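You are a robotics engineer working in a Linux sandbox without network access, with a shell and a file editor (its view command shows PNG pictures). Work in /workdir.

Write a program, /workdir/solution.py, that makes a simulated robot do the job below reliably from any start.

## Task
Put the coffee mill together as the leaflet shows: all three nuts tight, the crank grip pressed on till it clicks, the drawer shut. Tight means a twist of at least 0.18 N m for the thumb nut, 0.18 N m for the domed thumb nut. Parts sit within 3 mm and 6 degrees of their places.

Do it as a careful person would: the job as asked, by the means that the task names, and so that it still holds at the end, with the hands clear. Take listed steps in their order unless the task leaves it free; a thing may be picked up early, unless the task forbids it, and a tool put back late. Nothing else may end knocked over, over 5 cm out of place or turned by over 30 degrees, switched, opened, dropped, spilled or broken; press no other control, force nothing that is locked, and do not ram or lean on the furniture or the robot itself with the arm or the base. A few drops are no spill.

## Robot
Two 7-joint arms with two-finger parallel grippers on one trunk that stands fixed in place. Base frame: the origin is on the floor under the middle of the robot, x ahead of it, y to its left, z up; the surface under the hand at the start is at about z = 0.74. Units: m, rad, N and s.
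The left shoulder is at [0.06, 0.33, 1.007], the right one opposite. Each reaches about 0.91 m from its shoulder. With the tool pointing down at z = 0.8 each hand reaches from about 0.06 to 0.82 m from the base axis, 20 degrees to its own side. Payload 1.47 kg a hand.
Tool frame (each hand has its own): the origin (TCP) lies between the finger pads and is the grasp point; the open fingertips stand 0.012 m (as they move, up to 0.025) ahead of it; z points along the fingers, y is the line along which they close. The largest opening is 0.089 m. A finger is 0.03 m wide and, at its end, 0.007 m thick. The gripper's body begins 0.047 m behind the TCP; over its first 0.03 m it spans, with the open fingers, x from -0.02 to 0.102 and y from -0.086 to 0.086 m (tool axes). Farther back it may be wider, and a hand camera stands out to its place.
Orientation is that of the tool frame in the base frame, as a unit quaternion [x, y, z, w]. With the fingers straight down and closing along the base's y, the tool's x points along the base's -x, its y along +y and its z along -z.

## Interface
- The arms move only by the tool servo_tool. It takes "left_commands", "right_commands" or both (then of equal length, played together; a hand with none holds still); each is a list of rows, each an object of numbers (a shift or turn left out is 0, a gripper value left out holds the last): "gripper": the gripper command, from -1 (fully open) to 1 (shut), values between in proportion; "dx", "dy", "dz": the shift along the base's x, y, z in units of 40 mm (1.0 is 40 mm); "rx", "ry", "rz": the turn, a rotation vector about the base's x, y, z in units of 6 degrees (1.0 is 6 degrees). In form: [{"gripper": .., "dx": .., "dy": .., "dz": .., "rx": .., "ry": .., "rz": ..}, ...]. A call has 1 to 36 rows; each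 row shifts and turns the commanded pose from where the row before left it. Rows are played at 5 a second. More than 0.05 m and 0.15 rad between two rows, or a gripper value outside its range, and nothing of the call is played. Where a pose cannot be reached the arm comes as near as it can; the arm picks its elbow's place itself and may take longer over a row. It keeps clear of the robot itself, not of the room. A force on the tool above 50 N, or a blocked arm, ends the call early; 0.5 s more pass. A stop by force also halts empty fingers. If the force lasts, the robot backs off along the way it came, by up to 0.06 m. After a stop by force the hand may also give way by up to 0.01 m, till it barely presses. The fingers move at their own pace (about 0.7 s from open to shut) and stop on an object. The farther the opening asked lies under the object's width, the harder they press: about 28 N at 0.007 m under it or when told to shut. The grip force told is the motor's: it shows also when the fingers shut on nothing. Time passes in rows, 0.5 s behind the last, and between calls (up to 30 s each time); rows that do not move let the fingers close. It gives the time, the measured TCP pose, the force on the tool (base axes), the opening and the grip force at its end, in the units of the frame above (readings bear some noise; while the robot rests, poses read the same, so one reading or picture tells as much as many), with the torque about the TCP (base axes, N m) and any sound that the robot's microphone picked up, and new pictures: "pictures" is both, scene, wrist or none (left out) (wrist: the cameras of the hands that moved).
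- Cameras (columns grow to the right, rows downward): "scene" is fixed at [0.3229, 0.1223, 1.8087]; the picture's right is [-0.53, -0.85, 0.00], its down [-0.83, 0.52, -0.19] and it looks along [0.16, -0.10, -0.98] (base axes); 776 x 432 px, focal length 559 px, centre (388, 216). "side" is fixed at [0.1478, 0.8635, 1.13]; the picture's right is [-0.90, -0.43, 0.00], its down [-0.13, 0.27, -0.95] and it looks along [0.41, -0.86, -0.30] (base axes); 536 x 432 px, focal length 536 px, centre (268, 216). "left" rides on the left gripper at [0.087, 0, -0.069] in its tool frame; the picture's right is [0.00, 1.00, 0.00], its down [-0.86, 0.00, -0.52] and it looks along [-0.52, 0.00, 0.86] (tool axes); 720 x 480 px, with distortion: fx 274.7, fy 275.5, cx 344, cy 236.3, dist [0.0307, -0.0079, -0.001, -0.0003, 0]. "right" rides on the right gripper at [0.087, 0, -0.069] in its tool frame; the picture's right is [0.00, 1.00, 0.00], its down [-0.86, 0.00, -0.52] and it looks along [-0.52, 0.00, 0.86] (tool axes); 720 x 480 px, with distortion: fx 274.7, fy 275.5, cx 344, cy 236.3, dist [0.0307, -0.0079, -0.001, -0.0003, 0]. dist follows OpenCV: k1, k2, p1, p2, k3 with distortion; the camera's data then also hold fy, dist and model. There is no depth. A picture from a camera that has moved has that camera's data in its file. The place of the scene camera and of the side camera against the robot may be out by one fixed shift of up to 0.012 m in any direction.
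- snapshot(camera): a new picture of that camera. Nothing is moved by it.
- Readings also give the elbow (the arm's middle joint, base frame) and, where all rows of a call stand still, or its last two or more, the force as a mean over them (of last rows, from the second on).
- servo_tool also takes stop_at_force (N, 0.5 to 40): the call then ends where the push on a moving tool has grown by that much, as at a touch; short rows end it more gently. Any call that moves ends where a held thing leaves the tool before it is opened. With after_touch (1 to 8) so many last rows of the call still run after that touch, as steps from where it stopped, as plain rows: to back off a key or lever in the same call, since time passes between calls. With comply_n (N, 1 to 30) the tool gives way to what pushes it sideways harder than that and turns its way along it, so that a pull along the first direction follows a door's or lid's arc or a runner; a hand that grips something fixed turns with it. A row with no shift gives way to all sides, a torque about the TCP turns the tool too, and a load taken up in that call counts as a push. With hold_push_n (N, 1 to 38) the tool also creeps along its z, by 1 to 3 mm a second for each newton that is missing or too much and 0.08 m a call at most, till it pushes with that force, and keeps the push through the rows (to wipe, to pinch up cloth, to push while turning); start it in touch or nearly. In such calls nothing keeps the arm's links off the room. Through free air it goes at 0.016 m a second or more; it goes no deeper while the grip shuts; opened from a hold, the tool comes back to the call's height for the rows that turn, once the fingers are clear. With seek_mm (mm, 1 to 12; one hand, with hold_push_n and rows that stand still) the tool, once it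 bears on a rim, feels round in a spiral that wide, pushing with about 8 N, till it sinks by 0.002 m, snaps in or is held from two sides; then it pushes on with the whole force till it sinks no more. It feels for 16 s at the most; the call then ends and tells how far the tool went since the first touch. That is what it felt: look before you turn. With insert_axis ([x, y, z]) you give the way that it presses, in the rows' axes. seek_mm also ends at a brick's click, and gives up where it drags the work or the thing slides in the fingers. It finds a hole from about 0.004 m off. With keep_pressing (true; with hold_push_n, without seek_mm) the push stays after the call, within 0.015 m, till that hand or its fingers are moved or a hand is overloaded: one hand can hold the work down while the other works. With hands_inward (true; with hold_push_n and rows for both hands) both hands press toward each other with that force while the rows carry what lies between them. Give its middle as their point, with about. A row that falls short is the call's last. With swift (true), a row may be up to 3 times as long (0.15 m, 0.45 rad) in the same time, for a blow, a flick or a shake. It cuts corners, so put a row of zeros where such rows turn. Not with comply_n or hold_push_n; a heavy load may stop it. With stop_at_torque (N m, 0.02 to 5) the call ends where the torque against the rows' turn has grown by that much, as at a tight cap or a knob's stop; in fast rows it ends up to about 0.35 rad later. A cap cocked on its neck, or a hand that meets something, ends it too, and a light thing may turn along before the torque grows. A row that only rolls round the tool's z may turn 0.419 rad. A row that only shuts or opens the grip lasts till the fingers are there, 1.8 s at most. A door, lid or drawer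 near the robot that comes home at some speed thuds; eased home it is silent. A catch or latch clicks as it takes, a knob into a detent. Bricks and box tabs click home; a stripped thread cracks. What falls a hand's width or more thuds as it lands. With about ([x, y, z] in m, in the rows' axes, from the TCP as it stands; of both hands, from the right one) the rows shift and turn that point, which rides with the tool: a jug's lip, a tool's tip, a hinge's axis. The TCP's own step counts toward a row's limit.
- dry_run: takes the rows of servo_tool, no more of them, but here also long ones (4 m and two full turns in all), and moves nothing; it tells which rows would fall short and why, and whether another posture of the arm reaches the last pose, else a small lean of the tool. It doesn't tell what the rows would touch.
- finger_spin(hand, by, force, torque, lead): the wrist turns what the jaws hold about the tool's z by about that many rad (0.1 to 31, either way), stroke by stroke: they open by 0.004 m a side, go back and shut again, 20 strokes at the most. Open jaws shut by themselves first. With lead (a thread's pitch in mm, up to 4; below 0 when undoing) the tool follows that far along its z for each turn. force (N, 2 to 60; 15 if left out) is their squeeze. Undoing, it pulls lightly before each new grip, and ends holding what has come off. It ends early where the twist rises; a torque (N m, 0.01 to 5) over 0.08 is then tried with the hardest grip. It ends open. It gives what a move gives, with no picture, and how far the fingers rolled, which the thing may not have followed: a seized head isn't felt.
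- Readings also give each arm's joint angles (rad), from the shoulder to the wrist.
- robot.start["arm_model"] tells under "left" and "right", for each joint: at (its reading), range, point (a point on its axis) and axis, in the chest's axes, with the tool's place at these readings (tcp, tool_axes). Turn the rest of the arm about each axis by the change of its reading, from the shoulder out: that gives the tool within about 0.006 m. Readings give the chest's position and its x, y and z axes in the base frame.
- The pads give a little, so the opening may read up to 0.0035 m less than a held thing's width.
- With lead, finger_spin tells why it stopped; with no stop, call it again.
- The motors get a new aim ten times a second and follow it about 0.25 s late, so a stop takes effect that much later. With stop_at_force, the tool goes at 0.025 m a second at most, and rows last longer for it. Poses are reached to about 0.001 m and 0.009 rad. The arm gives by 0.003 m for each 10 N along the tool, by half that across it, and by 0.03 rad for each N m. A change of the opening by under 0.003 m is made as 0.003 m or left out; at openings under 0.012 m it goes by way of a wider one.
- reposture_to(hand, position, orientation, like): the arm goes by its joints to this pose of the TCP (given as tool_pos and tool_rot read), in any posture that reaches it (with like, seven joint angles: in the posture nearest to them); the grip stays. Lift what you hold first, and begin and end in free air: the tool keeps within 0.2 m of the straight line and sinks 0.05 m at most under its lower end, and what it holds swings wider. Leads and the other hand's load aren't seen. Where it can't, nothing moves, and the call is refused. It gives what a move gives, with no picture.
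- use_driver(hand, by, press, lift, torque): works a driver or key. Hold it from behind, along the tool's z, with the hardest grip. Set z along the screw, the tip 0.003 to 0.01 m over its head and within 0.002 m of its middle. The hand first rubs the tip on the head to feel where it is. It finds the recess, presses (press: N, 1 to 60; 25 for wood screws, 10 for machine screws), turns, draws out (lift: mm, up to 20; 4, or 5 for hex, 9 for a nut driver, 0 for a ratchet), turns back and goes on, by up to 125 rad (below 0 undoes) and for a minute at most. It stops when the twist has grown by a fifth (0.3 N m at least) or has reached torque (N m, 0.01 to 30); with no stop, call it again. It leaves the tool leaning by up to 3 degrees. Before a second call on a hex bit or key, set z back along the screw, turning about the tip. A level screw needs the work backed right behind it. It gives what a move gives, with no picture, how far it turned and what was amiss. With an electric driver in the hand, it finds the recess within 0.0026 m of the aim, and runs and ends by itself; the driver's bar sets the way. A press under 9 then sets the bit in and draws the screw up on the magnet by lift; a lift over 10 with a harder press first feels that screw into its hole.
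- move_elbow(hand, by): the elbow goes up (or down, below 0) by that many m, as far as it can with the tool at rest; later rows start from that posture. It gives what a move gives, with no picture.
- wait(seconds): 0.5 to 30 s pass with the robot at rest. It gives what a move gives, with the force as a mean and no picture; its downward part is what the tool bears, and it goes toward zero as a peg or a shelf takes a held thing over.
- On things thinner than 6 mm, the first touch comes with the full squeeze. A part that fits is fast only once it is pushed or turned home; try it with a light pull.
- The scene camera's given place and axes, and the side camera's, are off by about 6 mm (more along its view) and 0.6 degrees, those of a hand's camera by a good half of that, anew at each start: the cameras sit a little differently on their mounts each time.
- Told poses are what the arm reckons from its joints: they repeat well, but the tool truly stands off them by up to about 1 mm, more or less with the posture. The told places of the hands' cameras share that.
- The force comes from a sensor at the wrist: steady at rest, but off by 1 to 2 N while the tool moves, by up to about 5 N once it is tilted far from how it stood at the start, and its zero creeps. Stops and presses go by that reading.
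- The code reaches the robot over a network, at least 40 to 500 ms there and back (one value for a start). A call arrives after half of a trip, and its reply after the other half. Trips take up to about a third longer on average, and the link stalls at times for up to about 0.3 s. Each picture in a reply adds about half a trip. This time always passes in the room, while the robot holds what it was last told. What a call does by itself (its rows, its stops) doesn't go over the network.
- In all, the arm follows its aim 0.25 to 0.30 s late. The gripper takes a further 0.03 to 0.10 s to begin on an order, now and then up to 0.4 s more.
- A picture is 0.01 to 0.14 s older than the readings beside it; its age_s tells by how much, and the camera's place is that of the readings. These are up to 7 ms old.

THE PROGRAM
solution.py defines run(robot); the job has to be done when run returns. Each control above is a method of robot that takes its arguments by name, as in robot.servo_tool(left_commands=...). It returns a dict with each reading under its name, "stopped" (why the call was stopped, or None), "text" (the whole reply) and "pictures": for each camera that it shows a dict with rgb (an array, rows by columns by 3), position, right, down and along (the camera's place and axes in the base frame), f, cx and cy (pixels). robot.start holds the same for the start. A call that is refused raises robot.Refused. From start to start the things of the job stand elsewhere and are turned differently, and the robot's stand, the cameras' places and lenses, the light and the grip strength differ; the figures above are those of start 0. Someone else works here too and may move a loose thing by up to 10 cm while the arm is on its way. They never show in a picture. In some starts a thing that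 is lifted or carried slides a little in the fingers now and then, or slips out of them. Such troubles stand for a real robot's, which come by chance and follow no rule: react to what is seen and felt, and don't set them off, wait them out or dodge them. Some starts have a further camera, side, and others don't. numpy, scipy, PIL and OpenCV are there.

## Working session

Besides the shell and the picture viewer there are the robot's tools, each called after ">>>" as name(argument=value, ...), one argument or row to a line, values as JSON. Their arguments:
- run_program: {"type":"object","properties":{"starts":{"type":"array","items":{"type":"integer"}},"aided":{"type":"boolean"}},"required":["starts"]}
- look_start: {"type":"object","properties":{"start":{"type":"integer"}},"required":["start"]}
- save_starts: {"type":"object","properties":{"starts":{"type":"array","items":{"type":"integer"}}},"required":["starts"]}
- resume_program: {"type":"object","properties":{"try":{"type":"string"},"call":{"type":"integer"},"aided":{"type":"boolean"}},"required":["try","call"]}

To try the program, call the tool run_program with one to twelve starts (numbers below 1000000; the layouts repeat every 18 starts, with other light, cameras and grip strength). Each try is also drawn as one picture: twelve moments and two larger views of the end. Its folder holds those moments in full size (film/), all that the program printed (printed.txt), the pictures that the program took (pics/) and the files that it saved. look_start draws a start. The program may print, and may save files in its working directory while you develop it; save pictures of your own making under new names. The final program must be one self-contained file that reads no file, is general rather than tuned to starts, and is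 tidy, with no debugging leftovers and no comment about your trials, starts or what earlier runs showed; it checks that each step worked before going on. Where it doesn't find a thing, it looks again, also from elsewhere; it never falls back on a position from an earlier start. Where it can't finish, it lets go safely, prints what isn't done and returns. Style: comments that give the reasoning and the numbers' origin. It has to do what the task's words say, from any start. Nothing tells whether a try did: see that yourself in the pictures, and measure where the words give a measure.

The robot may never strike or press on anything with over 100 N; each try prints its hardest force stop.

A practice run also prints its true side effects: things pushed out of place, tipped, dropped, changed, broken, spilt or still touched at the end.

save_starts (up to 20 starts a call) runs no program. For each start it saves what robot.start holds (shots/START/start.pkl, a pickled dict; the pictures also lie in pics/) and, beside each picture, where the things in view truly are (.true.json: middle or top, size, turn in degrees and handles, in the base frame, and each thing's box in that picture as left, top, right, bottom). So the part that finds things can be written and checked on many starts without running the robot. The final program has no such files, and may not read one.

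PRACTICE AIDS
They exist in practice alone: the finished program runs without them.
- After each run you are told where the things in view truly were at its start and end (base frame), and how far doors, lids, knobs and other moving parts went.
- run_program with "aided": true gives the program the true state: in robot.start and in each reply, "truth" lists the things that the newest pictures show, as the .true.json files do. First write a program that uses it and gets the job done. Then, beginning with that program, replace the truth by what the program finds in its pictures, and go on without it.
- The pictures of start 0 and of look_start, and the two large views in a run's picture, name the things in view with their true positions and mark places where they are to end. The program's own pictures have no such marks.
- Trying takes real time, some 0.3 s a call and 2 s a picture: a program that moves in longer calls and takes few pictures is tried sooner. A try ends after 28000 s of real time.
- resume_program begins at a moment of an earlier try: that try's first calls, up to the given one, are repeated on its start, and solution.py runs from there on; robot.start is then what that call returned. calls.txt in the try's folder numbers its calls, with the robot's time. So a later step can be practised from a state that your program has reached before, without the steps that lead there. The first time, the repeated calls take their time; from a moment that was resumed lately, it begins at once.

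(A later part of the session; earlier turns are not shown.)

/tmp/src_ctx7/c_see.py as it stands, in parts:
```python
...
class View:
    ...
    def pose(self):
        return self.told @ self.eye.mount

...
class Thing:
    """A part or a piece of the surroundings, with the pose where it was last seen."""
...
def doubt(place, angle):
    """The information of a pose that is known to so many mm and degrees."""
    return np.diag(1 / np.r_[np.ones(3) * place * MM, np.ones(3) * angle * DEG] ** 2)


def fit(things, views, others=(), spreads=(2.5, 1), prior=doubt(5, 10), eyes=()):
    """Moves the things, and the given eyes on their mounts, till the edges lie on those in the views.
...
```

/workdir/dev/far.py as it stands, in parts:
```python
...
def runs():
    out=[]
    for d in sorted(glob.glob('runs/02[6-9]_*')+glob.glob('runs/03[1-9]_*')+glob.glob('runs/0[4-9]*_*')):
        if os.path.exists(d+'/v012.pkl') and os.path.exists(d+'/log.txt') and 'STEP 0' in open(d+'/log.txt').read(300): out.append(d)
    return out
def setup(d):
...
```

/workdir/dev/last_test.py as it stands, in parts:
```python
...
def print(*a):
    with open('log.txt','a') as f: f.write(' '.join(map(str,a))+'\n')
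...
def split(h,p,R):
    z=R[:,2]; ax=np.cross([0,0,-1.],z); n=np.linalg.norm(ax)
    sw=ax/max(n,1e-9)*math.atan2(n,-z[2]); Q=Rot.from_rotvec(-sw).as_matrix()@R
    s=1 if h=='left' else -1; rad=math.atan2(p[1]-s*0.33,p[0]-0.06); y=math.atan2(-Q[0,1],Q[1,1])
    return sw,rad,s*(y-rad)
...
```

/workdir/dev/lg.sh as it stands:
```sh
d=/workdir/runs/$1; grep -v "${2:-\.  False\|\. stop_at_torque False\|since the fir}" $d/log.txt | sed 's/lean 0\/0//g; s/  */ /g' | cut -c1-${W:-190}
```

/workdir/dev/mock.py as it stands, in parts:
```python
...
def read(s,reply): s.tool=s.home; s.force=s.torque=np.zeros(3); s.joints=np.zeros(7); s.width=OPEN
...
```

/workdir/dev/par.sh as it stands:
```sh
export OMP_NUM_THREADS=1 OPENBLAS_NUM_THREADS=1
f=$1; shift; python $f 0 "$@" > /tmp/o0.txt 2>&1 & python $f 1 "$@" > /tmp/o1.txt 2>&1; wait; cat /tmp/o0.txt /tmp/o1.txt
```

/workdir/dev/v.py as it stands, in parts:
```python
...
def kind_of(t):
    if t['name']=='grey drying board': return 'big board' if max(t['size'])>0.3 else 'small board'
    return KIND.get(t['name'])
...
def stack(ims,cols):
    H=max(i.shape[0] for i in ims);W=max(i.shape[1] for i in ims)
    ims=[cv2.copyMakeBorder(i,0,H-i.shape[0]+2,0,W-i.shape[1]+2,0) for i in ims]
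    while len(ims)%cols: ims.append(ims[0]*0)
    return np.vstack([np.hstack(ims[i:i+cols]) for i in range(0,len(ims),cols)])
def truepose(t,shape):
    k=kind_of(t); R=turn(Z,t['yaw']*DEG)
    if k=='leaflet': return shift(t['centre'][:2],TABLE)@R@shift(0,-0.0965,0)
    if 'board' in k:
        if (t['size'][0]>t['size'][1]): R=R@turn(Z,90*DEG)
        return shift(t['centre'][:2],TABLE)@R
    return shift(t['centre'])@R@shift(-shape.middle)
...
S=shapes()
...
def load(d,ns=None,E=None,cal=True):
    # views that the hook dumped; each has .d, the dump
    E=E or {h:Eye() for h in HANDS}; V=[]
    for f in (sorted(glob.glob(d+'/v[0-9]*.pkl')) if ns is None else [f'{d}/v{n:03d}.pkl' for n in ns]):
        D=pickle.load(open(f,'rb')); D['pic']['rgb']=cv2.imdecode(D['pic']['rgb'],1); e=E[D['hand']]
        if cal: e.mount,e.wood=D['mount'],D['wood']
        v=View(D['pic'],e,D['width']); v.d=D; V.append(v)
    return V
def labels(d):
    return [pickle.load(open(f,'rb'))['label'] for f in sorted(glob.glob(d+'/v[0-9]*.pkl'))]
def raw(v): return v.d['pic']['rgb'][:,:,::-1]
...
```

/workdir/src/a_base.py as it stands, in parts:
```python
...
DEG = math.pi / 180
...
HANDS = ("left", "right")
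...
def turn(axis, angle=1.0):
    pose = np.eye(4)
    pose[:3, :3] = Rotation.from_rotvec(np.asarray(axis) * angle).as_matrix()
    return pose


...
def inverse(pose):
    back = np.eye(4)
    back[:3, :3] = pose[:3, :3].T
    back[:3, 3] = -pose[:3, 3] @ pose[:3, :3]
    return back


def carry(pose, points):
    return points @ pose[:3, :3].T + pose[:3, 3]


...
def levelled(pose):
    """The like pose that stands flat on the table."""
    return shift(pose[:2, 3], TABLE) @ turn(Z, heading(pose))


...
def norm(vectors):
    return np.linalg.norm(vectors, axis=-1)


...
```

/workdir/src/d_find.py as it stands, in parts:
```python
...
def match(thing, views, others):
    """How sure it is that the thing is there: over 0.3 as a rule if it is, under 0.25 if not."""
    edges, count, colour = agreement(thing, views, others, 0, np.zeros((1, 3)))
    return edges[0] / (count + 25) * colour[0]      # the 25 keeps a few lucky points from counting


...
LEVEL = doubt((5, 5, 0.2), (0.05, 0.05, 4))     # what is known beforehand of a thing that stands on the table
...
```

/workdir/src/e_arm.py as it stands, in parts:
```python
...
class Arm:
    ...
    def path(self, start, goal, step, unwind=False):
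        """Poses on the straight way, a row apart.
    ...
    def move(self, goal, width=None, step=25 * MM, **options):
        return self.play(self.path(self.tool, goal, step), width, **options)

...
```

```bash
cd /workdir; cat dev/v.py; W=170 sh dev/lg.sh 033_start66 | sed -n '76,200p' | grep -v "sight\|close"
```

```text
import sys,glob,pickle,time,os
sys.path.insert(0,'/workdir/dev')
from data import *
for f in sorted(glob.glob('/workdir/src/[a-z]_*.py')): exec(compile(open(f).read(),f,'exec'))
KIND={'coffee mill body':'body','burr spindle':'spindle','ring burr':'ring','red hopper':'hopper','white bush':'bush','thrust washer':'washer','crank':'crank','grounds drawer':'drawer','thumb nut':'nut','domed thumb nut':'dome','crank grip':'grip','coffee mill leaflet':'leaflet'}
def kind_of(t):
    if t['name']=='grey drying board': return 'big board' if max(t['size'])>0.3 else 'small board'
    return KIND.get(t['name'])
def eyes_of(s,cal=True):
    E={}
    for h in HANDS:
        E[h]=Eye(); f=fixof(s,h)
        if cal and f is not None: E[h].mount=shift(f[:3])@turn(f[3:])
    return E
def loadview(f,E):
    pic,tr,last=pickle.load(open(f,'rb'))
    h=min(HANDS,key=lambda h:norm(np.array(last[h+'_tool_pos'])-pic['position']))
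    v=View(pic,E[h],last[h+'_gripper_width']); v.hand=h; v.truth=tr; v.last=last; v.name=os.path.basename(f)[:-4]; return v
def survey(s,E): return [loadview(f'{folder(s)}/s{k}_{h}.pkl',E) for k in (0,1,3,4) for h in HANDS]
def setwood(E,V):
    for h in HANDS:
        px=np.vstack([v.light[~v.outside&~v.fingers][::7] for v in V if v.eye is E[h]])
        m=(px[:,0]>1.3*px[:,1])&(px[:,1]>1.4*px[:,2])&(px[:,0]<3*px[:,1])
        E[h].wood=np.median(px[m],0).astype(np.float32)
def draw(v,things,c=None,half=None,out=400,others=(),gam=0.42):
    c=v.project(things[0].middle) if c is None else c
    half=half or max(14,things[0].shape.radius*1.15*v.focal[0]/carry(inverse(v.pose),things[0].middle)[2])
    sc=out/(2*half); M=np.array([[sc,0,out/2-sc*c[0]],[0,sc,out/2-sc*c[1]]])
    im=cv2.warpAffine(((v.light/v.eye.wood*[0.5,0.3,0.13]*1.2).clip(0,1)**gam*255).astype(np.uint8)[:,:,::-1].copy(),M,(out,out),flags=cv2.INTER_CUBIC)
    for t in things:
        p,n=visible_edges(v,t,[o for o in (*things,*others) if o is not t],2)
        for q in v.project(p)@M[:,:2].T+M[:,2]: cv2.circle(im,(int(q[0]*16),int(q[1]*16)),10,(0,255,0),-1,cv2.LINE_AA,4)
    return im
def stack(ims,cols):
    H=max(i.shape[0] for i in ims);W=max(i.shape[1] for i in ims)
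    ims=[cv2.copyMakeBorder(i,0,H-i.shape[0]+2,0,W-i.shape[1]+2,0) for i in ims]
    while len(ims)%cols: ims.append(ims[0]*0)
    return np.vstack([np.hstack(ims[i:i+cols]) for i in range(0,len(ims),cols)])
def truepose(t,shape):
    k=kind_of(t); R=turn(Z,t['yaw']*DEG)
    if k=='leaflet': return shift(t['centre'][:2],TABLE)@R@shift(0,-0.0965,0)
    if 'board' in k:
        if (t['size'][0]>t['size'][1]): R=R@turn(Z,90*DEG)
        return shift(t['centre'][:2],TABLE)@R
    return shift(t['centre'])@R@shift(-shape.middle)
def shapes():
    src=open('/workdir/src/b_shapes.py').read(); f='/tmp/shapes.pkl'
    if os.path.exists(f):
        a,b=pickle.load(open(f,'rb'))
        if a==src:
            S={}
            for k,d in b.items(): S[k]=Shape.__new__(Shape); S[k].__dict__=d
            return S
    S=make_shapes(); pickle.dump((src,{k:s.__dict__ for k,s in S.items()}),open(f,'wb')); return S
S=shapes()
def closeups(s,E,t):
    n=t['name'].replace(' ','_'); fs=sorted(glob.glob(f"{folder(s)}/c_{n}_*_[01].pkl"))
    fs=[f for f in fs if os.path.basename(f)[len(n)+3:].split('_')[0].lstrip('-').isdigit() and abs(int(os.path.basename(f)[len(n)+3:].split('_')[0])-t['centre'][1]*1000)<2]
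    return [loadview(f,E) for f in fs]
def true_thing(t,V):
    # the truth gives no direction of tilt: try some
    k=kind_of(t); sh=S[k]; th=Thing(k,sh,truepose(t,sh))
    if t['tilt']>1 and 'board' not in k:
        best=None
        for a in np.arange(0,360,15 if t['tilt']<170 else 360)*DEG:
            R=turn([math.cos(a),math.sin(a),0],t['tilt']*DEG); R=R@turn(Z,t['yaw']*DEG); R=R@turn(Z,wrap(t['yaw']*DEG-heading(R)))
            c=th.at(shift(t['centre'])@R@shift(-sh.middle)); sc=[]
            for v in V:
                p,n=visible_edges(v,c)
                if len(p)>8: sc.append(edge_offsets(v,p,n,1.5)[1].mean())
            if sc and (best is None or np.mean(sc)>best[0]): best=(np.mean(sc),c)
        th=best[1]
    return th
def perr(k,a,b):
    sh=S[k]; d=norm(carry(a,sh.middle)-carry(b,sh.middle))*1000
    if sh.turned:
        c=a[:3,2]@b[:3,2]; c=abs(c) if k in('ring','washer','bush') else c
        return d,math.acos(min(1,c))/DEG
    return d,min(norm(difference(a@turn(Z,q),b)[3:])/DEG for q in ((0,np.pi) if k in('hopper','small board') else (0,)))
def edge_offsets(v,p,n,spread):
    o,c=edges_across(v,p,n,int(2.5*spread)+1); m=c*np.exp(-0.5*(o/spread)**2); b=np.arange(len(p)),m.argmax(1); return o[b],m[b]
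def level(th,z):
    p=th.pose; th.pose=shift(p[0,3],p[1,3],z)@turn(Z,heading(p))
def rundir(n):
    return sorted(glob.glob(f'/workdir/runs/{n}*'))[-1]
def load(d,ns=None,E=None,cal=True):
    # views that the hook dumped; each has .d, the dump
    E=E or {h:Eye() for h in HANDS}; V=[]
    for f in (sorted(glob.glob(d+'/v[0-9]*.pkl')) if ns is None else [f'{d}/v{n:03d}.pkl' for n in ns]):
        D=pickle.load(open(f,'rb')); D['pic']['rgb']=cv2.imdecode(D['pic']['rgb'],1); e=E[D['hand']]
        if cal: e.mount,e.wood=D['mount'],D['wood']
        v=View(D['pic'],e,D['width']); v.d=D; V.append(v)
    return V
def labels(d):
    return [pickle.load(open(f,'rb'))['label'] for f in sorted(glob.glob(d+'/v[0-9]*.pkl'))]
def raw(v): return v.d['pic']['rgb'][:,:,::-1]
def tr_of(d): return pickle.load(open(d+'/truth.pkl','rb'))
def terr(th,T):
    c=[t for t in T if kind_of(t)==th.kind]
    if not c: return None,None
    t=min(c,key=lambda t:norm(th.middle-t['centre']))
    if th.kind=='leaflet': return t,(norm(th.pose[:2,3]-truepose(t,th.shape)[:2,3])*1000,wrap(heading(th.pose)/DEG-t['yaw'],360))
    d=norm((th.middle-t['centre'])*(1,1,'board' not in th.kind))*1000
    if th.shape.turned:
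        l=lean(th.pose)/DEG; l=min(l,180-l) if th.kind in('ring','washer','bush') else l
        return t,(d,l-t['tilt'])
    return t,(d,wrap(heading(th.pose)/DEG-t['yaw'],90 if 'board' in th.kind else 180 if th.kind=='hopper' else 360))
RUN26=sorted(glob.glob('/workdir/runs/026_*'),key=lambda d:int(d.split('start')[1]))
[575 1053s] . seek_mm,hold_push_n,insert_axis True [ 1.3 1.8 -5.3] z 855.1 yaw -106 F [0.5 0.3 0.3] Tz 0.08 w 24.1
[576 1054s] . stop_at_force True [0. 0. 0.] z 855.1 yaw -106 F [0.1 0.3 0.2] Tz 0.06 w 24.1
[576 1054s] work_in True [ 1. 2.2 -0.7] F [0.1 0.3 0.2]
[587 1069s] seated True nut 0.44 [ 1. 0.9 -0.3] [ 0. -2. 0.] | mill 0.31 err [-1.5 -2.8 -1.9] yaw -0.2
[587 1069s] stroke 70
[662 1234s] screwed 37 ssssssssssssssssssssssssssssssS 11 5 15 22 27 35
[670 1246s] seated True nut 0.41 [1. 0.6 0.4] [-1. -1. -0.] | mill 0.29 err [-1.8 -1.8 -2.4] yaw -0.4
[670 1246s] STEP 7 fit the bush cpu 265
[682 1265s] plan bush l t0 s2 > l t0 s-2 1+1+3
[696 1285s] picked w 17.9 F [-1.1 -0.4 -0.8]
[708 1304s] work_in True [ 0.3 -0.2 -0.4] F [-0.9 -0.4 -0.4]
[716 1317s] seated False bush 0.38 [-0.4 -0.6 -3.7] [ 0. -1. -0.] | mill 0.28 err [-0.4 0.4 -0.5] yaw -0.1
[716 1317s] TROUBLE in install the bush doesn't sit in its place
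[737 1350s] seated True bush 0.40 [-1.3 -0.8 -2. ] [ 0. -1. -0.] | mill 0.29 err [ 0.3 0. -0.8] yaw -0.1
[737 1350s] STEP 8 fit the washer cpu 273
[747 1364s] plan washer l t0 s-7 > l t0 s4 3+1+3
[759 1387s] picked w 38.0 F [-1.1 -0.1 -1. ]
[774 1408s] work_in True [-0.1 -0.1 -0.4] F [-0.4 -0.2 -0.6]
[782 1421s] seated True washer 0.37 [ 0.5 0.6 -1.7] [ 0. -1. 0.] | mill 0.33 err [-1.1 -0.1 -0.8] yaw -0.0
[782 1421s] STEP 9 fit the crank cpu 282
[794 1439s] plan crank r t15 s123 > r t15 s-41 1+1+2
[806 1468s] picked w 21.6 F [ 0.5 -0.2 -1.4]
[818 1485s] . stop_at_force True [ 0.7 -0.2 -20.9] z 943.5 yaw -180 F [0.3 0.2 0.2] Tz 0.0 w 21.6
[819 1487s] . about,hold_push_n,insert_axis False [ 0. -0.2 0. ] z 943.5 yaw 174 F [0.8 0.1 2.5] Tz -0.01 w 21.6
[820 1489s] . about,hold_push_n,insert_axis False [-0.7 -0.9 0. ] z 943.5 yaw 169 F [0.9 0. 2.4] Tz 0.0 w 21.6
[821 1490s] . about,hold_push_n,insert_axis False [ 0.4 -0.3 -0.2] z 943.3 yaw 163 F [0.9 0.1 1.2] Tz -0.01 w 21.6
[822 1492s] . about,hold_push_n,insert_axis False [-0.9 -0.6 -4.8] z 938.5 yaw 157 F [ 0.6 -0.1 -1.5] Tz 0.0 w 21.6
[823 1494s] . stop_at_force True [ 0.9 0.6 -11.2] z 927.3 yaw 157 F [ 0.3 -0.3 -0.1] Tz 0.0 w 21.6
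[823 1494s] work_in True [-0.2 0.7 0.5] F [ 0.3 -0.3 -0.1]
[833 1512s] seated True crank 0.49 [-1.5 -0.8 0.5] [-2. -2. -1.] | mill 0.37 err [ 0.6 1.8 -0.3] yaw -0.2
[833 1512s] STEP 10 fit the dome cpu 295
[848 1540s] plan dome l t0 s52 > l t0 s1 1+1+1
[857 1554s] picked w 24.8 F [-0.6 -0.4 -1. ]
[869 1570s] . stop_at_force True [ 1.1 -0.1 -13.6] z 946.9 yaw 158 F [-0.5 -0.7 0.3] Tz 0.0 w 24.8
[869 1570s] work_in True [ 0.8 -0.4 -0. ] F [-0.5 -0.7 0.3]
[877 1584s] crank at -1.1 err [-0.4 -0.7 -0.8] yaw 0.5
[877 1584s] seated True dome 0.42 [-0.2 0.1 -1.1] [-1. -0. -0.] | mill 0.39 err [-1. -0.7 -0.9] yaw -0.4
[894 1604s] fork r t75 s3 [ 1.26 0.64 -0.61 2.45 -0.15 -1.21 0.38]
[894 1604s] stroke 125
[956 1725s] screwed 31 sssssssssssssssssS 3 4 6 9 13 14 19 21 22 25 26 30 31
[969 1752s] crank at -0.4 err [-0.3 0.8 1. ] yaw 0.5
[969 1752s] seated True dome 0.49 [-0.4 -0.4 0.5] [ 0. -0. -0.] | mill 0.42 err [ 0.2 1.3 -0.1] yaw -0.1
[969 1752s] STEP 11 press the grip on cpu 304
[982 1778s] plan grip l t0 s43 > l t0 s-6 0+1+0
[994 1794s] picked w 29.3 F [-1. -0.1 -0.8]
[1005 1807s] . stop_at_force True [ 0.3 -0.1 -11.8] z 945.4 yaw 144 F [-1.7 -1.4 1. ] Tz 0.01 w 29.3
[1006 1812s] . seek_mm,hold_push_n,insert_axis True [ -2.2 -0.7 -12.6] z 932.8 yaw 144 F [-1.1 -0.6 0.6] Tz 0.01 w 29.3
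[1007 1814s] . stop_at_force True [ 0.4 -0.8 -0.2] z 932.6 yaw 144 F [-1.2 -0.3 0.7] Tz 0.0 w 29.3
[1007 1814s] work_in True [-1.1 -1.4 -2.9] F [-1.2 -0.3 0.7]
[1015 1826s] crank at 1.2 err [-1.2 -1.4 -1.3] lean 1/1 yaw 0.1
[1015 1826s] seated True grip 0.38 [0.6 1.2 0. ] [ 0. -1. -0.] | mill 0.35 err [-2.2 -0.4 -0.4] yaw -0.1
[1019 1834s] . stop_at_force True [ 0.7 -0.7 -2.9] z 956.3 yaw 150 F [-0.9 -0.2 1.1] Tz 0.0 w 0.0
[1020 1837s] . hold_push_n False [ 1.3 -0.8 -1.1] z 955.2 yaw 150 F [-1.5 -1.1 11.8] Tz 0.01 w 0.0
[1021 1840s] ! servo_tool {'heard': 'snap'}
[1021 1840s] . hold_push_n False [ 0. -2.2 -1. ] z 954.2 yaw 150 F [-4. -0.8 20.2] Tz 0.06 w 0.0
[1028 1852s] crank at 1.6 err [-1.5 -1.3 -1.9] lean 1/1 yaw 0.4
[1028 1852s] seated True grip 0.39 [1. 1. 1.9] [ 0. -1. -0.] | mill 0.32 err [-3. -1.2 -0.6] yaw -0.2
[1028 1852s] STEP 12 put the drawer in cpu 313
[1038 1867s] plan drawer l t0 s-118 > l t0 s133 1+3+0
[1053 1899s] picked w 4.0 F [-0.7 -0.2 -1.4]
[1055 1901s] ! servo_tool {'stopped': 'stopped in row 5 (left hand): the held thing left the tool; the commanded pose is now the measured one', 'stopped in row 5 (left ha
[1055 1901s] TROUBLE in install_drawer stopped in row 5 (left hand): the held thing left the tool; the commanded pose is now the measured one
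[1083 1947s] plan drawer l t0 s-119 > l t0 s133 1+3+0
[1094 1976s] picked w 4.0 F [-0.6 -0.1 -1. ]
[1096 1978s] ! servo_tool {'stopped': 'stopped in row 5 (left hand): the held thing left the tool; the commanded pose is now the measured one', 'heard': 'thud', 'stopped 
[1096 1978s] TROUBLE in install_drawer stopped in row 5 (left hand): the held thing left the tool; the commanded pose is now the measured one
[1120 2009s] plan drawer l t6 s-117 > l t0 s133 1+3+0
[1128 2031s] picked w 4.0 F [-1. 0.2 -0.8]
[1142 2054s] . stop_at_force True [ 9.5 -15. -0.3] z 796.7 yaw -60 F [-1.7 0.8 -1.5] Tz -0.06 w 4.0
[1146 2060s] . stop_at_force True [ 10.8 -18.1 -0.3] z 796.7 yaw -61 F [-2.1 1.1 -1.3] Tz -0.09 w 4.0
[1152 2066s] . stop_at_force True [ 9. -14.8 -1.2] z 797.4 yaw -60 F [-1.4 0.1 -0.7] Tz -0.04 w 4.0
[1159 2078s] . stop_at_force True [ 0.9 -1.3 -3.5] z 793.3 yaw -60 F [-1.6 -0.5 0.1] Tz -0.02 w 4.0
[1173 2101s] . stop_at_force True [ 33.7 -53.9 -0.5] z 791.0 yaw -59 F [-0.7 1.5 0.1] Tz -0.01 w 0.0
[1181 2110s] seated True drawer 0.41 [0.5 0.6 0.1] [-0. 0. 0.] | mill 0.28 err [-1. -1.8 -0.9] yaw -0.3
[1187 2125s] END cpu 358
```

```bash
cd /workdir; cat > /tmp/a.py <<'E'
exec(open('/workdir/dev/v.py').read())
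d='/workdir/runs/033_start66'; L=labels(d)
ns=[i for i,l in enumerate(L) if l==('pick','spindle')]; print(ns)
ims=[]
for n in ns:
    v=load(d,[n])[0]; th=[Thing(k,S[k],p) for k,p in v.d['things']]; sp=[t for t in th if t.kind=='spindle']
    print(n,v.d['call'],v.d['tool'][:3,3],sp[0].middle,[ (t['centre'],t['tilt']) for t in v.d['truth'] if kind_of(t)=='spindle'], np.round(carry(inverse(sp[0].pose),v.d['tool'][:3,3])*1000), v.d['tool'][:3,2].round(2), v.d['joints'].round(2))
    ims.append(raw(v))
cv2.imwrite('/workdir/view/a.png',stack([ims[0],ims[3]],2))
E
python /tmp/a.py; grep -n "^ *16[0-4]\b" runs/033_start66/calls.txt | cut -c1-300
```

```text
[39, 40, 41, 42, 48, 49, 50, 51, 57, 58, 59, 60, 66]
39 160 [0.46137581 0.02925523 0.87244466] [0.46898675 0.02423455 0.75418558] [([0.469, 0.023, 0.754], 101)] [-115.  -25.   45.] [ 0.49 -0.69 -0.54] [ 0.45  0.05  0.14  2.48  2.4   0.47 -2.97]
40 171 [0.54503816 0.05900251 0.94882958] [0.46898675 0.02423455 0.75418558] [([0.47, 0.023, 0.754], 101)] [-164. -130.   26.] [ 0.06  0.24 -0.97] [ 0.38  0.38  0.27  1.61 -0.34  1.28 -1.08]
41 174 [0.58788159 0.13133227 0.96106494] [0.46898675 0.02423455 0.75418558] [([0.47, 0.023, 0.754], 101)] [-167. -201.   74.] [ 0.  0. -1.] [ 0.36  0.32  0.    1.64 -0.    1.18  0.62]
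42 177 [0.53709452 0.2223947  0.93026829] [0.46898675 0.02423455 0.75418558] [([0.47, 0.023, 0.754], 101)] [-160. -186.  181.] [ 0.12 -0.45 -0.88] [ 0.2   0.02 -0.15  2.21  0.64  0.86  1.48]
48 198 [0.4620784  0.02716458 0.8741614 ] [0.46983693 0.02273695 0.75445044] [([0.47, 0.023, 0.754], 101)] [-116.  -25.   44.] [ 0.47 -0.7  -0.54] [ 0.46  0.05  0.13  2.47  2.35  0.48 -2.95]
49 212 [0.49057039 0.04958235 0.92878498] [0.46983693 0.02273695 0.75445044] [([0.471, 0.023, 0.754], 101)] [-161.  -73.   44.] [ 0.33  0.33 -0.89] [ 0.4   0.2   0.39  1.98 -0.64  1.08 -1.24]
50 215 [0.58777822 0.11695442 0.96073895] [0.46983693 0.02273695 0.75445044] [([0.471, 0.023, 0.754], 101)] [-167. -194.   65.] [ 0.  0. -1.] [ 0.26  0.35  0.15  1.61 -0.06  1.19  0.16]
51 218 [0.61397669 0.21151421 0.92995863] [0.46983693 0.02273695 0.75445044] [([0.471, 0.023, 0.754], 101)] [-137. -246.  148.] [-0.23 -0.41 -0.88] [ 0.04  0.53 -0.01  1.44  0.44  1.42  0.96]
57 243 [0.46242747 0.03017618 0.87438788] [0.47000451 0.02340177 0.75274892] [([0.471, 0.023, 0.754], 101)] [-118.  -27.   42.] [ 0.49 -0.71 -0.51] [ 0.88  0.05 -0.31  2.49  2.39  0.53 -2.96]
58 257 [0.53526436 0.02369526 0.92839852] [0.47000451 0.02340177 0.75274892] [([0.472, 0.024, 0.754], 101)] [-145. -101.   -3.] [ 0.12  0.45 -0.88] [ 0.46  0.57  0.39  1.43 -0.61  1.5  -0.86]
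59 260 [0.60898009 0.11023955 1.01009738] [0.47000451 0.02340177 0.75274892] [([0.472, 0.024, 0.754], 101)] [-206. -223.   29.] [-0.    0.01 -1.  ] [ 0.23  0.42  0.21  1.37 -0.09  1.37  0.17]
60 263 [0.56303396 0.18837277 0.95005977] [0.47000451 0.02340177 0.75274892] [([0.472, 0.024, 0.754], 101)] [-172. -200.  130.] [ 0.   -0.24 -0.97] [0.18 0.16 0.   1.92 0.28 1.03 1.62]
66 284 [0.46522197 0.01867104 0.87611704] [0.47108406 0.02284986 0.75138589] [([0.472, 0.024, 0.754], 101)] [120.  25.  33.] [ 0.38 -0.33 -0.86] [0.6  0.06 0.08 2.5  0.2  0.05 2.38]
160:160 324.0 s snapshot
161:161 325.6 s servo_tool
162:162 326.4 s servo_tool
163:163 331.1 s servo_tool
164:164 332.1 s servo_tool
```

View /workdir/view/a.png

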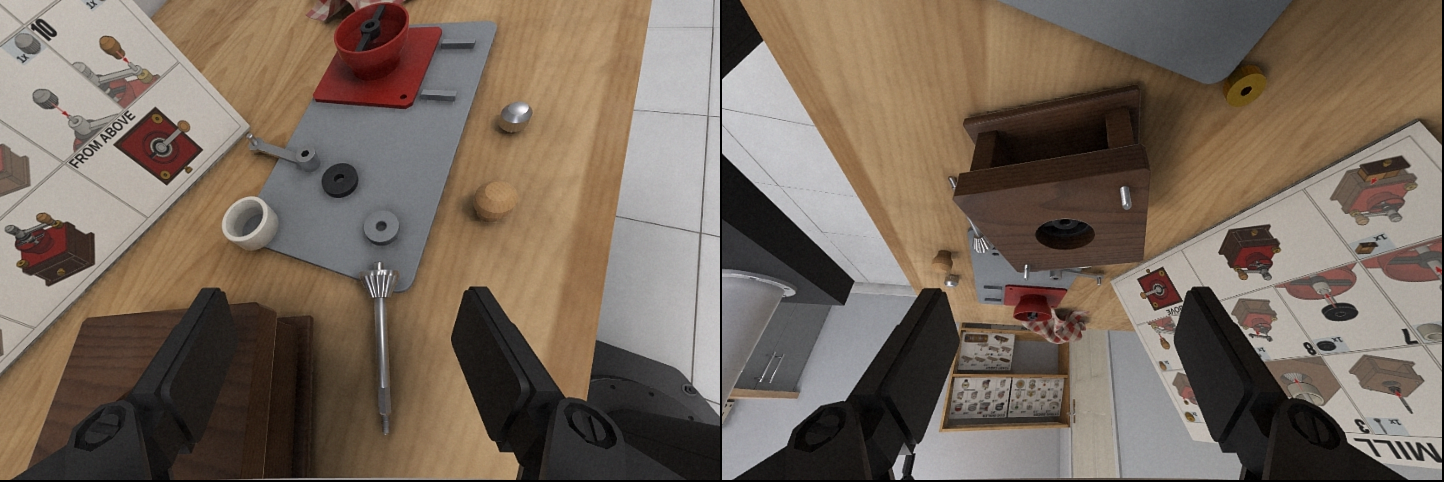

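```bash
cd /workdir; for s in 62 70 61; do echo == $s; W=150 sh dev/lg.sh 033_start$s | grep -B4 -A9 "TROUBLE" | grep -v "STEP\|sight\|servo_tool" | head -48; done
```

```text
== 62
[188 355s] seated True spindle 0.34 [-0.9 -0.1 -1.8] [ 0. -0. -0.] | mill 0.47 err [ 1.3 -0.3 0.1] yaw 0.2
[197 369s] close ring 0.66 err [ 0.7 -0.1 -0.4] lean 20/19
[198 369s] plan ring l t12 s-132 > l t30 s-34 1+3+2
[201 374s] TROUBLE in pick the ring is no longer where it was
[223 411s] seated False ring 0.02 [ 5.2 4.9 -2.5] [-2. -6. -0.] | mill 0.45 err [ 1. 0.5 -0.1] yaw 0.2
[233 425s] close ring -0.02 err [-62.6 34.3 6.8] lean 19/0
[242 443s] close ring 0.62 err [ 0.8 -1. -0.6] 
[246 453s] plan ring r t30 s124 > r t30 s-95 2+3+2
[255 466s] picked w 49.6 F [ 0.8 0. -1.1]
[268 489s] . stop_at_force True [-0.3 0.4 -9.2] z 862.6 yaw 128 F [-0.4 -0.1 0.4] Tz -0.01 w 49.6
[269 495s] . seek_mm,hold_push_n,insert_axis True [-2.3 1.8 -8.1] z 854.5 yaw 128 F [-0.1 -0.4 1.1] Tz -0.03 w 49.6
== 70
[884 1774s] close grip -0.01 err [-230.1 148.2 -0.1] lean 90/87
[933 1883s] close grip 0.03 err [-203.1 183.3 14.5] lean 25/87
[945 1915s] close grip 0.06 err [-47.7 422.8 0.1] lean 90/87
[954 1941s] close grip 0.03 err [-56.5 816.9 0.1] lean 90/87
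[954 1941s] TROUBLE in locate the grip can't be found
[976 1982s] crank at -0.9 err [ 0.9 -0.7 0. ] lean 1/0 yaw -0.2
[976 1982s] seated False grip 0.05 [-0.1 -0.2 0. ] [-2. -3. -0.] | mill 0.50 err [ 0.1 0. -0.4] yaw -0.3
[985 2002s] close grip 0.04 err [-52.4 806.5 0. ] lean 88/87
[997 2057s] close grip 0.23 err [ 0.7 -0.8 0.9] lean 87/87
[998 2057s] plan grip r t57 s-13 > r t29 s-57 3+1+1
[1010 2085s] picked w 28.8 F [-1.3 0.9 0.8]
[1022 2102s] . stop_at_force True [-0.5 0.1 -9.6] z 940.3 yaw 169 F [ 0.4 -1.1 -0.5] Tz -0.1 w 28.8
== 61
[611 1036s] close washer 0.64 err [0.1 1.2 0.8] 
[612 1036s] plan washer r t0 s6 > r t0 s1 3+1+3
[623 1058s] picked w 38.4 F [-0.1 -0.8 -1. ]
[626 1062s] TROUBLE in line_up stopped in row 5 (right hand): the held thing left the tool; the commanded pose is now the measured one
[646 1096s] seated False washer 0.04 [-0.1 -0.2 -0. ] [1. 0. 0.] | mill 0.48 err [-0.2 0.4 -0.6] yaw -0.3
[657 1114s] close washer 0.02 err [-23.9 36.8 -4.2] 
[667 1133s] close washer 0.65 err [-0.4 0.8 0.9] 
[668 1133s] plan washer r t0 s7 > r t0 s-0 1+1+5
[676 1152s] picked w 38.1 F [ 0.2 -0.5 -1.1]
[689 1171s] work_in True [-0.1 0.8 -0.9] F [ 0.3 -1.3 -0.9]
[698 1188s] seated True washer 0.42 [ 0.1 -0.5 0.4] [-1. 0. -0.] | mill 0.42 err [-0. 1.5 -0. ] yaw -0.4
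--
[958 1649s] picked w 4.1 F [-0.9 -0.1 -1. ]
[969 1672s] . stop_at_force True [ 0.4 0.1 -4.3] z 798.1 yaw -87 F [-0.9 -0.1 -0.2] Tz -0.02 w 4.1
[979 1685s] . stop_at_force True [ 1.5 -15.7 0.8] z 792.7 yaw -86 F [-1.6 -0.1 2.1] Tz 0.03 w 0.0
[987 1694s] seated False drawer 0.12 [ 5.8 -1.5 0.3] [0. 0. 0.] | mill 0.32 err [-0.1 -0.7 -0.2] yaw -0.2
[987 1694s] TROUBLE in install_drawer the drawer isn't shut
[1012 1733s] . stop_at_force True [ 0.9 -14.3 1.3] z 792.4 yaw -86 F [-1.7 0.1 2.6] Tz 0.03 w 0.0
[1020 1742s] seated False drawer 0.06 [ 1.4 -1.9 0.3] [0. 0. 0.] | mill 0.33 err [-0.4 -0.6 -0.2] yaw -0.2
[1020 1742s] TROUBLE in install_drawer the drawer isn't shut
[1047 1780s] . stop_at_force True [ 1. -15.3 0.6] z 792.1 yaw -86 F [-1.2 0.5 0.6] Tz 0.05 w 0.0
[1055 1789s] seated False drawer 0.12 [ 5.9 -1.1 0.3] [0. 0. 0.] | mill 0.31 err [-0.2 -0.5 -0.3] yaw -0.2
[1055 1789s] TROUBLE in install_drawer the drawer isn't shut
[1083 1832s] . stop_at_force True [ 1.8 -16.4 1.7] z 792.1 yaw -86 F [-0.6 0.8 1.9] Tz 0.08 w 0.0
[1091 1840s] seated False drawer 0.07 [-0.6 -2.7 -0. ] [-0. 0. -0.] | mill 0.33 err [-0.3 -1.3 -0.3] yaw -0.2
[1091 1840s] TROUBLE in install_drawer the drawer isn't shut
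[1155 1943s] . stop_at_force True [ 1.2 -15.4 1.5] z 792.4 yaw -86 F [-1.6 0.2 2.2] Tz 0.03 w 0.0
[1163 1953s] seated False drawer 0.09 [ 1.9 -1.1 0.1] [ 0. 0. -0.] | mill 0.33 err [ 0.5 -1.1 -0.4] yaw -0.1
[1163 1953s] TROUBLE in install_drawer the drawer isn't shut
[1186 1988s] . stop_at_force True [ 2.2 -16.7 1.5] z 792.6 yaw -87 F [-1. 0.7 1.8] Tz 0.06 w 0.0
[1194 1998s] seated False drawer 0.06 [ 0.9 -1.9 0.2] [0. 0. 0.] | mill 0.32 err [-0.6 -0.5 -0.3] yaw -0.5
[1194 1998s] TROUBLE in install_drawer the drawer isn't shut
[1194 1998s] GAVE UP it went wrong six times
[1202 2012s] END cpu 255
```

```bash
cd /workdir; W=150 sh dev/lg.sh 033_start58 | sed -n '/STEP 8/,$p' | head -40; grep -h "close washer" runs/*start40/log.txt runs/*start22/log.txt runs/*start4/log.txt 2>/dev/null | head; grep -h -A6 "STEP 8" runs/*start40/log.txt | cut -c1-150 | head -20
```

```text
[612 1180s] STEP 8 fit the washer cpu 315
[627 1207s] close washer 0.42 err [ 2.1 0.4 -5.5] lean 15/16
[627 1207s] TROUBLE in fetch there is no place to set the washer down
[648 1253s] seated False washer 0.05 [-5.9 -2.9 -1. ] [-10. 1. 0.] | mill 0.42 err [-0.1 -0.8 -0.4] yaw -0.9
[661 1276s] close washer 0.54 err [ 0.7 -0.7 -4.6] lean 15/16
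[661 1276s] TROUBLE in fetch there is no place to set the washer down
[681 1318s] seated False washer 0.05 [1.2 1.4 2. ] [-4. -2. -0.] | mill 0.45 err [-0.7 -1.3 -0.2] yaw -0.9
[694 1342s] close washer 0.37 err [ 2.4 0.3 -5.5] lean 15/16
[694 1342s] TROUBLE in fetch there is no place to set the washer down
[715 1387s] seated False washer 0.02 [-0.8 -0. 2.1] [-3. 3. -0.] | mill 0.43 err [-0.3 -1.2 -0.3] yaw -0.9
[729 1411s] close washer 0.56 err [-0.3 -0.8 -4. ] lean 16/16
[729 1411s] TROUBLE in fetch there is no place to set the washer down
[795 1561s] close drawer 0.52 err [ 0.5 -1.4 -0.5] yaw -0.0
[807 1594s] close grip 0.18 err [ 2. 2.7 -2.8] lean 90/0
[816 1612s] close grip 0.16 err [ 1.5 -0.7 -2.6] lean 90/0
[828 1660s] close grip 0.07 err [131. 467.3 -8.1] 
[839 1693s] close grip -0.00 err [ 128. -148.2 -9.9] lean 90/0
[893 1810s] close grip 0.01 err [ -1.6 605.6 -0.4] lean 60/0
[904 1833s] close grip 0.05 err [131.5 511.5 -8.5] lean 96/0
[915 1863s] close grip 0.12 err [127.1 -29. -7.3] lean 130/0
[965 1968s] close grip 0.04 err [ 57.2 -351.8 -7.4] lean 128/0
[977 1994s] close grip 0.10 err [-28.4 176.5 -9.8] lean 90/0
[988 2019s] close grip 0.09 err [ 27. 195.7 -9.7] lean 91/0
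[988 2019s] TROUBLE in locate the grip can't be found
[1007 2058s] seated False washer 0.06 [ 0.9 -0.8 2.1] [-2. -5. 0.] | mill 0.47 err [-0.6 -0.4 -0.3] yaw -0.9
[1020 2082s] close washer 0.57 err [ 0.1 -1.2 -3.8] lean 15/16
[1020 2082s] TROUBLE in fetch there is no place to set the washer down
[1020 2082s] GAVE UP it went wrong six times
[1028 2103s] END cpu 591
[747 2054s]   close washer 0.60 err [-0.4 -0.1 -0.4] lean 16/16
[739 2033s] STEP 8 fit the washer cpu 651
[747 2054s]   close washer 0.60 err [-0.4 -0.1 -0.4] lean 16/16
[748 2054s]   plan washer r t29 s-21 > r t45 s-9 3+2+4
[761 2079s]   picked w 38.1 F [-0.5  0.  -1.6]
[764 2086s]   sight held 0.33 [-0.   0.3  0.6] [0.1 0.6 0.1] err [-0.7 -0.9  0.1] lean 1/1 | base 0.62 err [-1.6 -0.8  0.4] lean 0/0 yaw 0.2 rel [ 0.9
[770 2091s]   sight held 0.32 [-0.1  0.3  0.6] [ 0.2 -0.3  0.4] err [-0.8 -0.2  0.1] lean 1/1 | base 0.62 err [-1.7 -0.6  0.8] lean 0/0 yaw 0.2 rel [ 
[775 2101s]   work_in True [-0.6  0.5 -1.1] F [ 0.   0.1 -1.3]
```

```bash
cd /workdir; for d in runs/033_start*; do echo $d $(grep "close" $d/log.txt | awk '$5>0.26' | sed -E 's/.*close ([a-z]+) .*err \[ *([-0-9.]+) +([-0-9.]+) +([-0-9.]+) *\].*/\1:\4/' | grep -v close | tr '\n' ' ') | cut -c1-260; done; cat dev/far.py | head -40
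```

```text
runs/033_start58 spindle:-4.7 hopper:-4.5 drawer:-0.3 grip:-6.3 dome:-5.8 crank:-0.2 washer:-4.2 spindle:-0.4 ring:-0.5 hopper:-4.6 nut:-0.3 nut:-0.4 bush:-0.4 washer:-5.5 washer:-4.6 washer:-5.5 washer:-4. drawer:-0.5 washer:-3.8
runs/033_start61 spindle:0.1 dome:1. washer:0.8 spindle:-1.1 ring:-0.7 hopper:-0.3 nut:-0.4 nut:-0.5 bush:-0.7 washer:0.9 crank:0.4 washer:0.8 washer:0.9 crank:0.2 dome:0.7 grip:0.1 drawer:-0.9
runs/033_start62 spindle:-1.1 grip:-1. dome:-0.6 nut:-1. nut:-0.9 spindle:-1.5 ring:-0.4 ring:-0.6 hopper:-1.2 nut:-0.9 nut:-0.9 bush:-0.9 washer:-0.4 crank:-0. dome:-0.7 grip:-0.9 drawer:-0.2
runs/033_start65 spindle:0.4 dome:0.4 spindle:-1.7 ring:-1.4 hopper:-0.4 nut:-1. nut:-1.2 nut:-0.8
runs/033_start66 spindle:2. drawer:-2. grip:0.2 dome:0.2 nut:-1.3 spindle:3. spindle:0.4 spindle:-1.8 spindle:-1.3 spindle:-2.6 ring:-3.2 hopper:-0.3 nut:-1.3 nut:-1.2 bush:-1.6 washer:-1.6 crank:1.1 dome:0.1 grip:-0. drawer:-1.6 drawer:-2.3 drawer:-1.9
runs/033_start69 spindle:-0.9 drawer:-0.7 grip:-0.6 dome:-0.5 bush:-0.1 spindle:-0.7 ring:-0.8 hopper:-0.4 nut:-0.3 nut:0. bush:-0.4 washer:-0.3 crank:0.4 dome:-0.6 grip:-0.8 drawer:-0.4
runs/033_start70 spindle:0.1 dome:1. crank:1.8 nut:1.5 spindle:-2.2 ring:0.7 hopper:-0.3 nut:-0.8 nut:-0.5 bush:-0.8 washer:0.8 crank:1.4 dome:1. drawer:-0.8
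exec(open('dev/v.py').read())
def runs():
    out=[]
    for d in sorted(glob.glob('runs/02[6-9]_*')+glob.glob('runs/03[1-9]_*')+glob.glob('runs/0[4-9]*_*')):
        if os.path.exists(d+'/v012.pkl') and os.path.exists(d+'/log.txt') and 'STEP 0' in open(d+'/log.txt').read(300): out.append(d)
    return out
def setup(d):
    E={h:Eye() for h in HANDS}; V=load(d,range(12),E)
    n=len(glob.glob(d+'/v[0-9]*.pkl'))
    D=pickle.load(open(d+'/v012.pkl','rb'))
    T={}
    for v in V:
        for t in v.d['truth']: T[(t['name'],round(t['centre'][0],2),round(t['centre'][1],2))]=t
    for h in HANDS: E[h].mount=np.eye(4); E[h].wood=wood_colour([v for v in V if v.eye is E[h]])
    bare,top=table_maps(V); near=top&(within(SHOULDER,0.84)|within(SHOULDER*(1,-1,1),0.84))
    things=[Thing(k,S[k],p) for k,p in D['things']]; body=things[0]
    fit([body],V,(),(6,3,1.5,1),LEVEL,list(E.values()))
    return V,list(T.values()),things,near,top
```

```bash
cd /workdir; cat > dev/cal2.py <<'E'
exec(open('dev/far.py').read())
import itertools
def groups(d):
    L=labels(d); G=[]
    for lab,g in itertools.groupby(enumerate(L),key=lambda x:x[1]):
        ns=[i for i,_ in g]
        if lab and lab[0]=='locate' and len(ns) in (3,) : G.append((lab[1],ns))
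    return G
def errs(d,G,mounts):
    out={h:[] for h in HANDS}
    for kind,V in G:
        h=V[0].d['hand']; V[0].eye.mount=mounts[h]
        T=[t for t in V[-1].d['truth'] if kind_of(t)==kind]
        ths=[Thing(k,S[k],p) for k,p in V[-1].d['things']]
        if not T: continue
        aim=carry(V[-1].pose@turn(X,6*DEG),(0.15+S[kind].radius)*Z)
        t=min(T,key=lambda t:norm(aim[:2]-t['centre'][:2]))
        if t['tilt']>1: continue
        th=Thing(kind,S[kind],truepose(t,S[kind])); oth=[o for o in ths if o.kind!=kind]
        fit([th],V,oth,(4,2.5,1.2,0.7),doubt(5,1))
        if match(th,V,oth)>0.3: out[h].append((th.middle-t['centre'])*1000)
    return {h:np.round(np.median(o,0),1) if o else np.full(3,np.nan) for h,o in out.items()}
R=[d for d in runs() if os.path.exists(d+'/state01.pkl')]
seen=set(); R=[d for d in R[::-1] if not (d.split('start')[1] in seen or seen.add(d.split('start')[1]))]
for d in R[int(sys.argv[1])::2]:
    V,T,things,near,top=setup(d); E={v.d['hand']:v.eye for v in V}; eyes=list(E.values())
    A={h:E[h].mount for h in HANDS}
    G=[(k,load(d,ns)) for k,ns in groups(d)]
    if not G: continue
    body=things[0]; res=[errs(d,G,A)]
    fx=[t for t in things if 'board' in t.kind]
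    for t in fx: t.move(levelled(t.pose))
    t0=time.time()
    fit([body]+fx,V,things,(4,2,1),LEVEL,eyes); B={h:E[h].mount for h in HANDS}; res.append(errs(d,G,B))
    print(d[5:],*[f"{h[0]} "+' '.join(str(r[h][2]) for r in res) for h in HANDS],len(fx),sep=' | ',flush=True)
E
time sh dev/par.sh dev/cal2.py
```

```text
033_start70 | l -0.8 0.4 | r 1.3 0.8 | 2
033_start66 | l -1.7 0.2 | r 0.4 0.5 | 2
033_start62 | l -0.9 0.2 | r -0.6 0.2 | 2
033_start58 | l -0.6 0.4 | r -1.2 0.1 | 2
031_start52 | l -0.8 0.2 | r 0.6 0.8 | 2
031_start49 | l -0.5 -0.1 | r 0.1 0.9 | 2
031_start47 | l -0.5 -0.1 | r -0.3 -0.2 | 2
031_start43 | l -0.2 -0.0 | r 0.8 0.9 | 2
031_start40 | l -0.2 1.2 | r -0.6 0.3 | 2
029_start28 | l -1.4 -0.1 | r -0.6 -0.0 | 2
029_start24 | l -0.8 -0.2 | r -0.4 0.4 | 2
029_start21 | l -0.4 -0.0 | r -0.3 0.7 | 2
029_start18 | l -0.9 0.6 | r 0.1 0.2 | 2
028_start10 | l -1.2 -0.2 | r -0.8 -0.2 | 2
028_start0 | l -1.1 0.3 | r -0.5 -0.1 | 2
033_start69 | l -0.3 0.6 | r 1.0 0.2 | 2
033_start65 | l -1.1 -0.4 | r 0.5 0.1 | 2
033_start61 | l -0.6 0.1 | r 0.6 0.7 | 2
031_start53 | l -0.3 0.4 | r 0.1 0.6 | 2
031_start51 | l -0.2 -0.4 | r -0.4 0.3 | 2
031_start48 | l -1.1 -0.2 | r -0.4 -0.1 | 2
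031_start44 | l nan nan | r -0.4 0.2 | 2
031_start42 | l -0.7 0.1 | r -0.7 0.4 | 2
029_start32 | l -0.0 0.6 | r -0.1 -0.2 | 2
029_start27 | l -0.2 0.4 | r nan nan | 2
029_start23 | l -0.8 -0.2 | r 0.2 0.4 | 2
029_start20 | l -1.1 -0.3 | r -1.2 -0.6 | 2
028_start3 | l -0.7 0.5 | r -0.8 -0.2 | 2
028_start1 | l 0.3 0.7 | r -0.1 -0.0 | 2
real	1m30.289s
user	2m25.560s
sys	0m5.042s
```

```bash
cd /workdir; python - <<'E'
s=open('dev/cal2.py').read()
s=s.replace("    A={h:E[h].mount for h in HANDS}\n","    D=pickle.load(open(d+'/state01.pkl','rb')); A={h:e['mount'] for h,e in zip(HANDS,D['eyes'])}\n    for h in HANDS: E[h].mount=A[h]\n    things=[Thing(k,S[k],p) for k,p in D['things']]\n")
s=s.replace("(4,2,1),LEVEL","(6,3,1.5,1),LEVEL")
open('dev/cal2.py','w').write(s)
E
time sh dev/par.sh dev/cal2.py
```

```text
033_start70 | l -0.9 0.4 | r 1.2 0.8 | 2
033_start66 | l -1.9 0.2 | r 0.2 0.5 | 2
033_start62 | l -1.0 0.2 | r -0.7 0.2 | 2
033_start58 | l -0.4 0.5 | r -5.9 -0.1 | 2
031_start52 | l -0.8 0.2 | r 0.7 0.8 | 2
031_start49 | l -0.5 -0.1 | r -0.0 0.8 | 2
031_start47 | l -0.4 -0.1 | r -0.5 -0.2 | 2
031_start43 | l -0.5 0.0 | r 0.8 0.9 | 2
031_start40 | l -0.7 1.3 | r -0.3 0.2 | 2
029_start28 | l -1.5 -0.2 | r -0.0 -0.0 | 2
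029_start24 | l -0.8 -0.2 | r -0.4 0.4 | 2
029_start21 | l -0.4 -0.0 | r -0.5 0.7 | 2
029_start18 | l -0.5 0.6 | r 0.0 0.2 | 2
028_start10 | l -1.2 -0.2 | r -0.9 -0.2 | 2
028_start0 | l -1.1 0.2 | r -0.5 -0.1 | 2
033_start69 | l -0.4 0.5 | r -0.6 0.2 | 2
033_start65 | l -1.3 -0.4 | r 0.6 0.1 | 2
033_start61 | l -0.7 0.1 | r 0.7 0.7 | 2
031_start53 | l -0.4 0.4 | r -0.1 0.5 | 2
031_start51 | l -0.1 -0.5 | r -0.5 0.3 | 2
031_start48 | l -1.2 -0.2 | r -0.4 -0.1 | 2
031_start44 | l nan nan | r -0.5 0.1 | 2
031_start42 | l -0.7 0.1 | r -0.6 0.4 | 2
029_start32 | l -0.1 0.6 | r -0.2 -0.2 | 2
029_start27 | l -0.3 0.3 | r nan nan | 2
029_start23 | l -0.9 -0.2 | r 0.1 0.3 | 2
029_start20 | l -1.2 -0.3 | r -1.2 -0.6 | 2
028_start3 | l -0.7 0.5 | r -0.8 -0.2 | 2
028_start1 | l 0.2 0.7 | r -0.2 -0.1 | 2
real	1m16.471s
user	2m16.517s
sys	0m3.169s
```

```bash
cd /workdir; grep -n "close grip\|STEP 11\|STEP 1 " runs/033_start70/log.txt | cut -c1-120; grep -h "close grip" runs/0[23]*/log.txt | grep -v "lean 0/0" | cut -c1-100 | head -20
```

```text
3:[60 135s]   close grip 0.26 err [ 0.6 -0.6  0.9] lean 86/87
4:[69 161s]   close grip 0.23 err [ 0.6 -0.6  0.8] lean 86/87
9:[98 227s] STEP 1 stand the body ready cpu 149
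114:[781 1524s] STEP 11 press the grip on cpu 237
115:[790 1542s]   close grip 0.13 err [-5.  -2.4  3.5] lean 25/87
116:[799 1580s]   close grip 0.07 err [ -76.  -129.     2.8] lean 130/87
117:[808 1602s]   close grip 0.04 err [ -39.  -215.6    2.6] lean 130/87
118:[861 1712s]   close grip 0.06 err [-275.1  149.8    0.1] lean 90/87
119:[873 1745s]   close grip 0.04 err [-50.  434.3   0.1] lean 90/87
120:[884 1774s]   close grip -0.01 err [-230.1  148.2   -0.1] lean 90/87
121:[933 1883s]   close grip 0.03 err [-203.1  183.3   14.5] lean 25/87
122:[945 1915s]   close grip 0.06 err [-47.7 422.8   0.1] lean 90/87
123:[954 1941s]   close grip 0.03 err [-56.5 816.9   0.1] lean 90/87
127:[985 2002s]   close grip 0.04 err [-52.4 806.5   0. ] lean 88/87
128:[997 2057s]   close grip 0.23 err [ 0.7 -0.8  0.9] lean 87/87
[1128 1819s]   close grip 0.40 err [-0.5 -0.9  0.1] lean 1/0
[47 142s]   close grip 0.26 err [2.4 0.3 0.3] lean 87/87
[53 162s]   close grip 0.08 err [ -71.8 -127.1    7.7] lean 140/87
[59 192s]   close grip 0.27 err [2.5 0.2 0.5] lean 87/87
[210 783s]   close grip 0.24 err [2.6 0.3 0.8] lean 87/87
[217 812s]   close grip 0.11 err [ -75.1 -131.     2.7] lean 130/87
[224 842s]   close grip -0.01 err [ 13.  129.    0.1] lean 90/87
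[230 886s]   close grip 0.23 err [2.4 0.5 0.5] lean 87/87
[239 928s]   close grip 0.05 err [ 14.5 216.8   1.9] lean 180/87
[246 969s]   close grip 0.08 err [-51.7 440.2   0. ] lean 90/87
[254 998s]   close grip 0.20 err [ 12.3 268.9   9.4] lean 57/87
[261 1021s]   close grip 0.03 err [ 17.4 334.3   2.8] lean 130/87
[268 1046s]   close grip 0.07 err [  2.2 196.8   3.8] lean 25/87
[276 1083s]   close grip 0.07 err [  4.2 148.2   3.6] lean 26/87
[313 1197s]   close grip 0.04 err [  6.  530.2   3.5] lean 25/87
[807 1594s]   close grip 0.18 err [ 2.   2.7 -2.8] lean 90/0
[816 1612s]   close grip 0.16 err [ 1.5 -0.7 -2.6] lean 90/0
[839 1693s]   close grip -0.00 err [ 128.  -148.2   -9.9] lean 90/0
[893 1810s]   close grip 0.01 err [ -1.6 605.6  -0.4] lean 60/0
[904 1833s]   close grip 0.05 err [131.5 511.5  -8.5] lean 96/0
```

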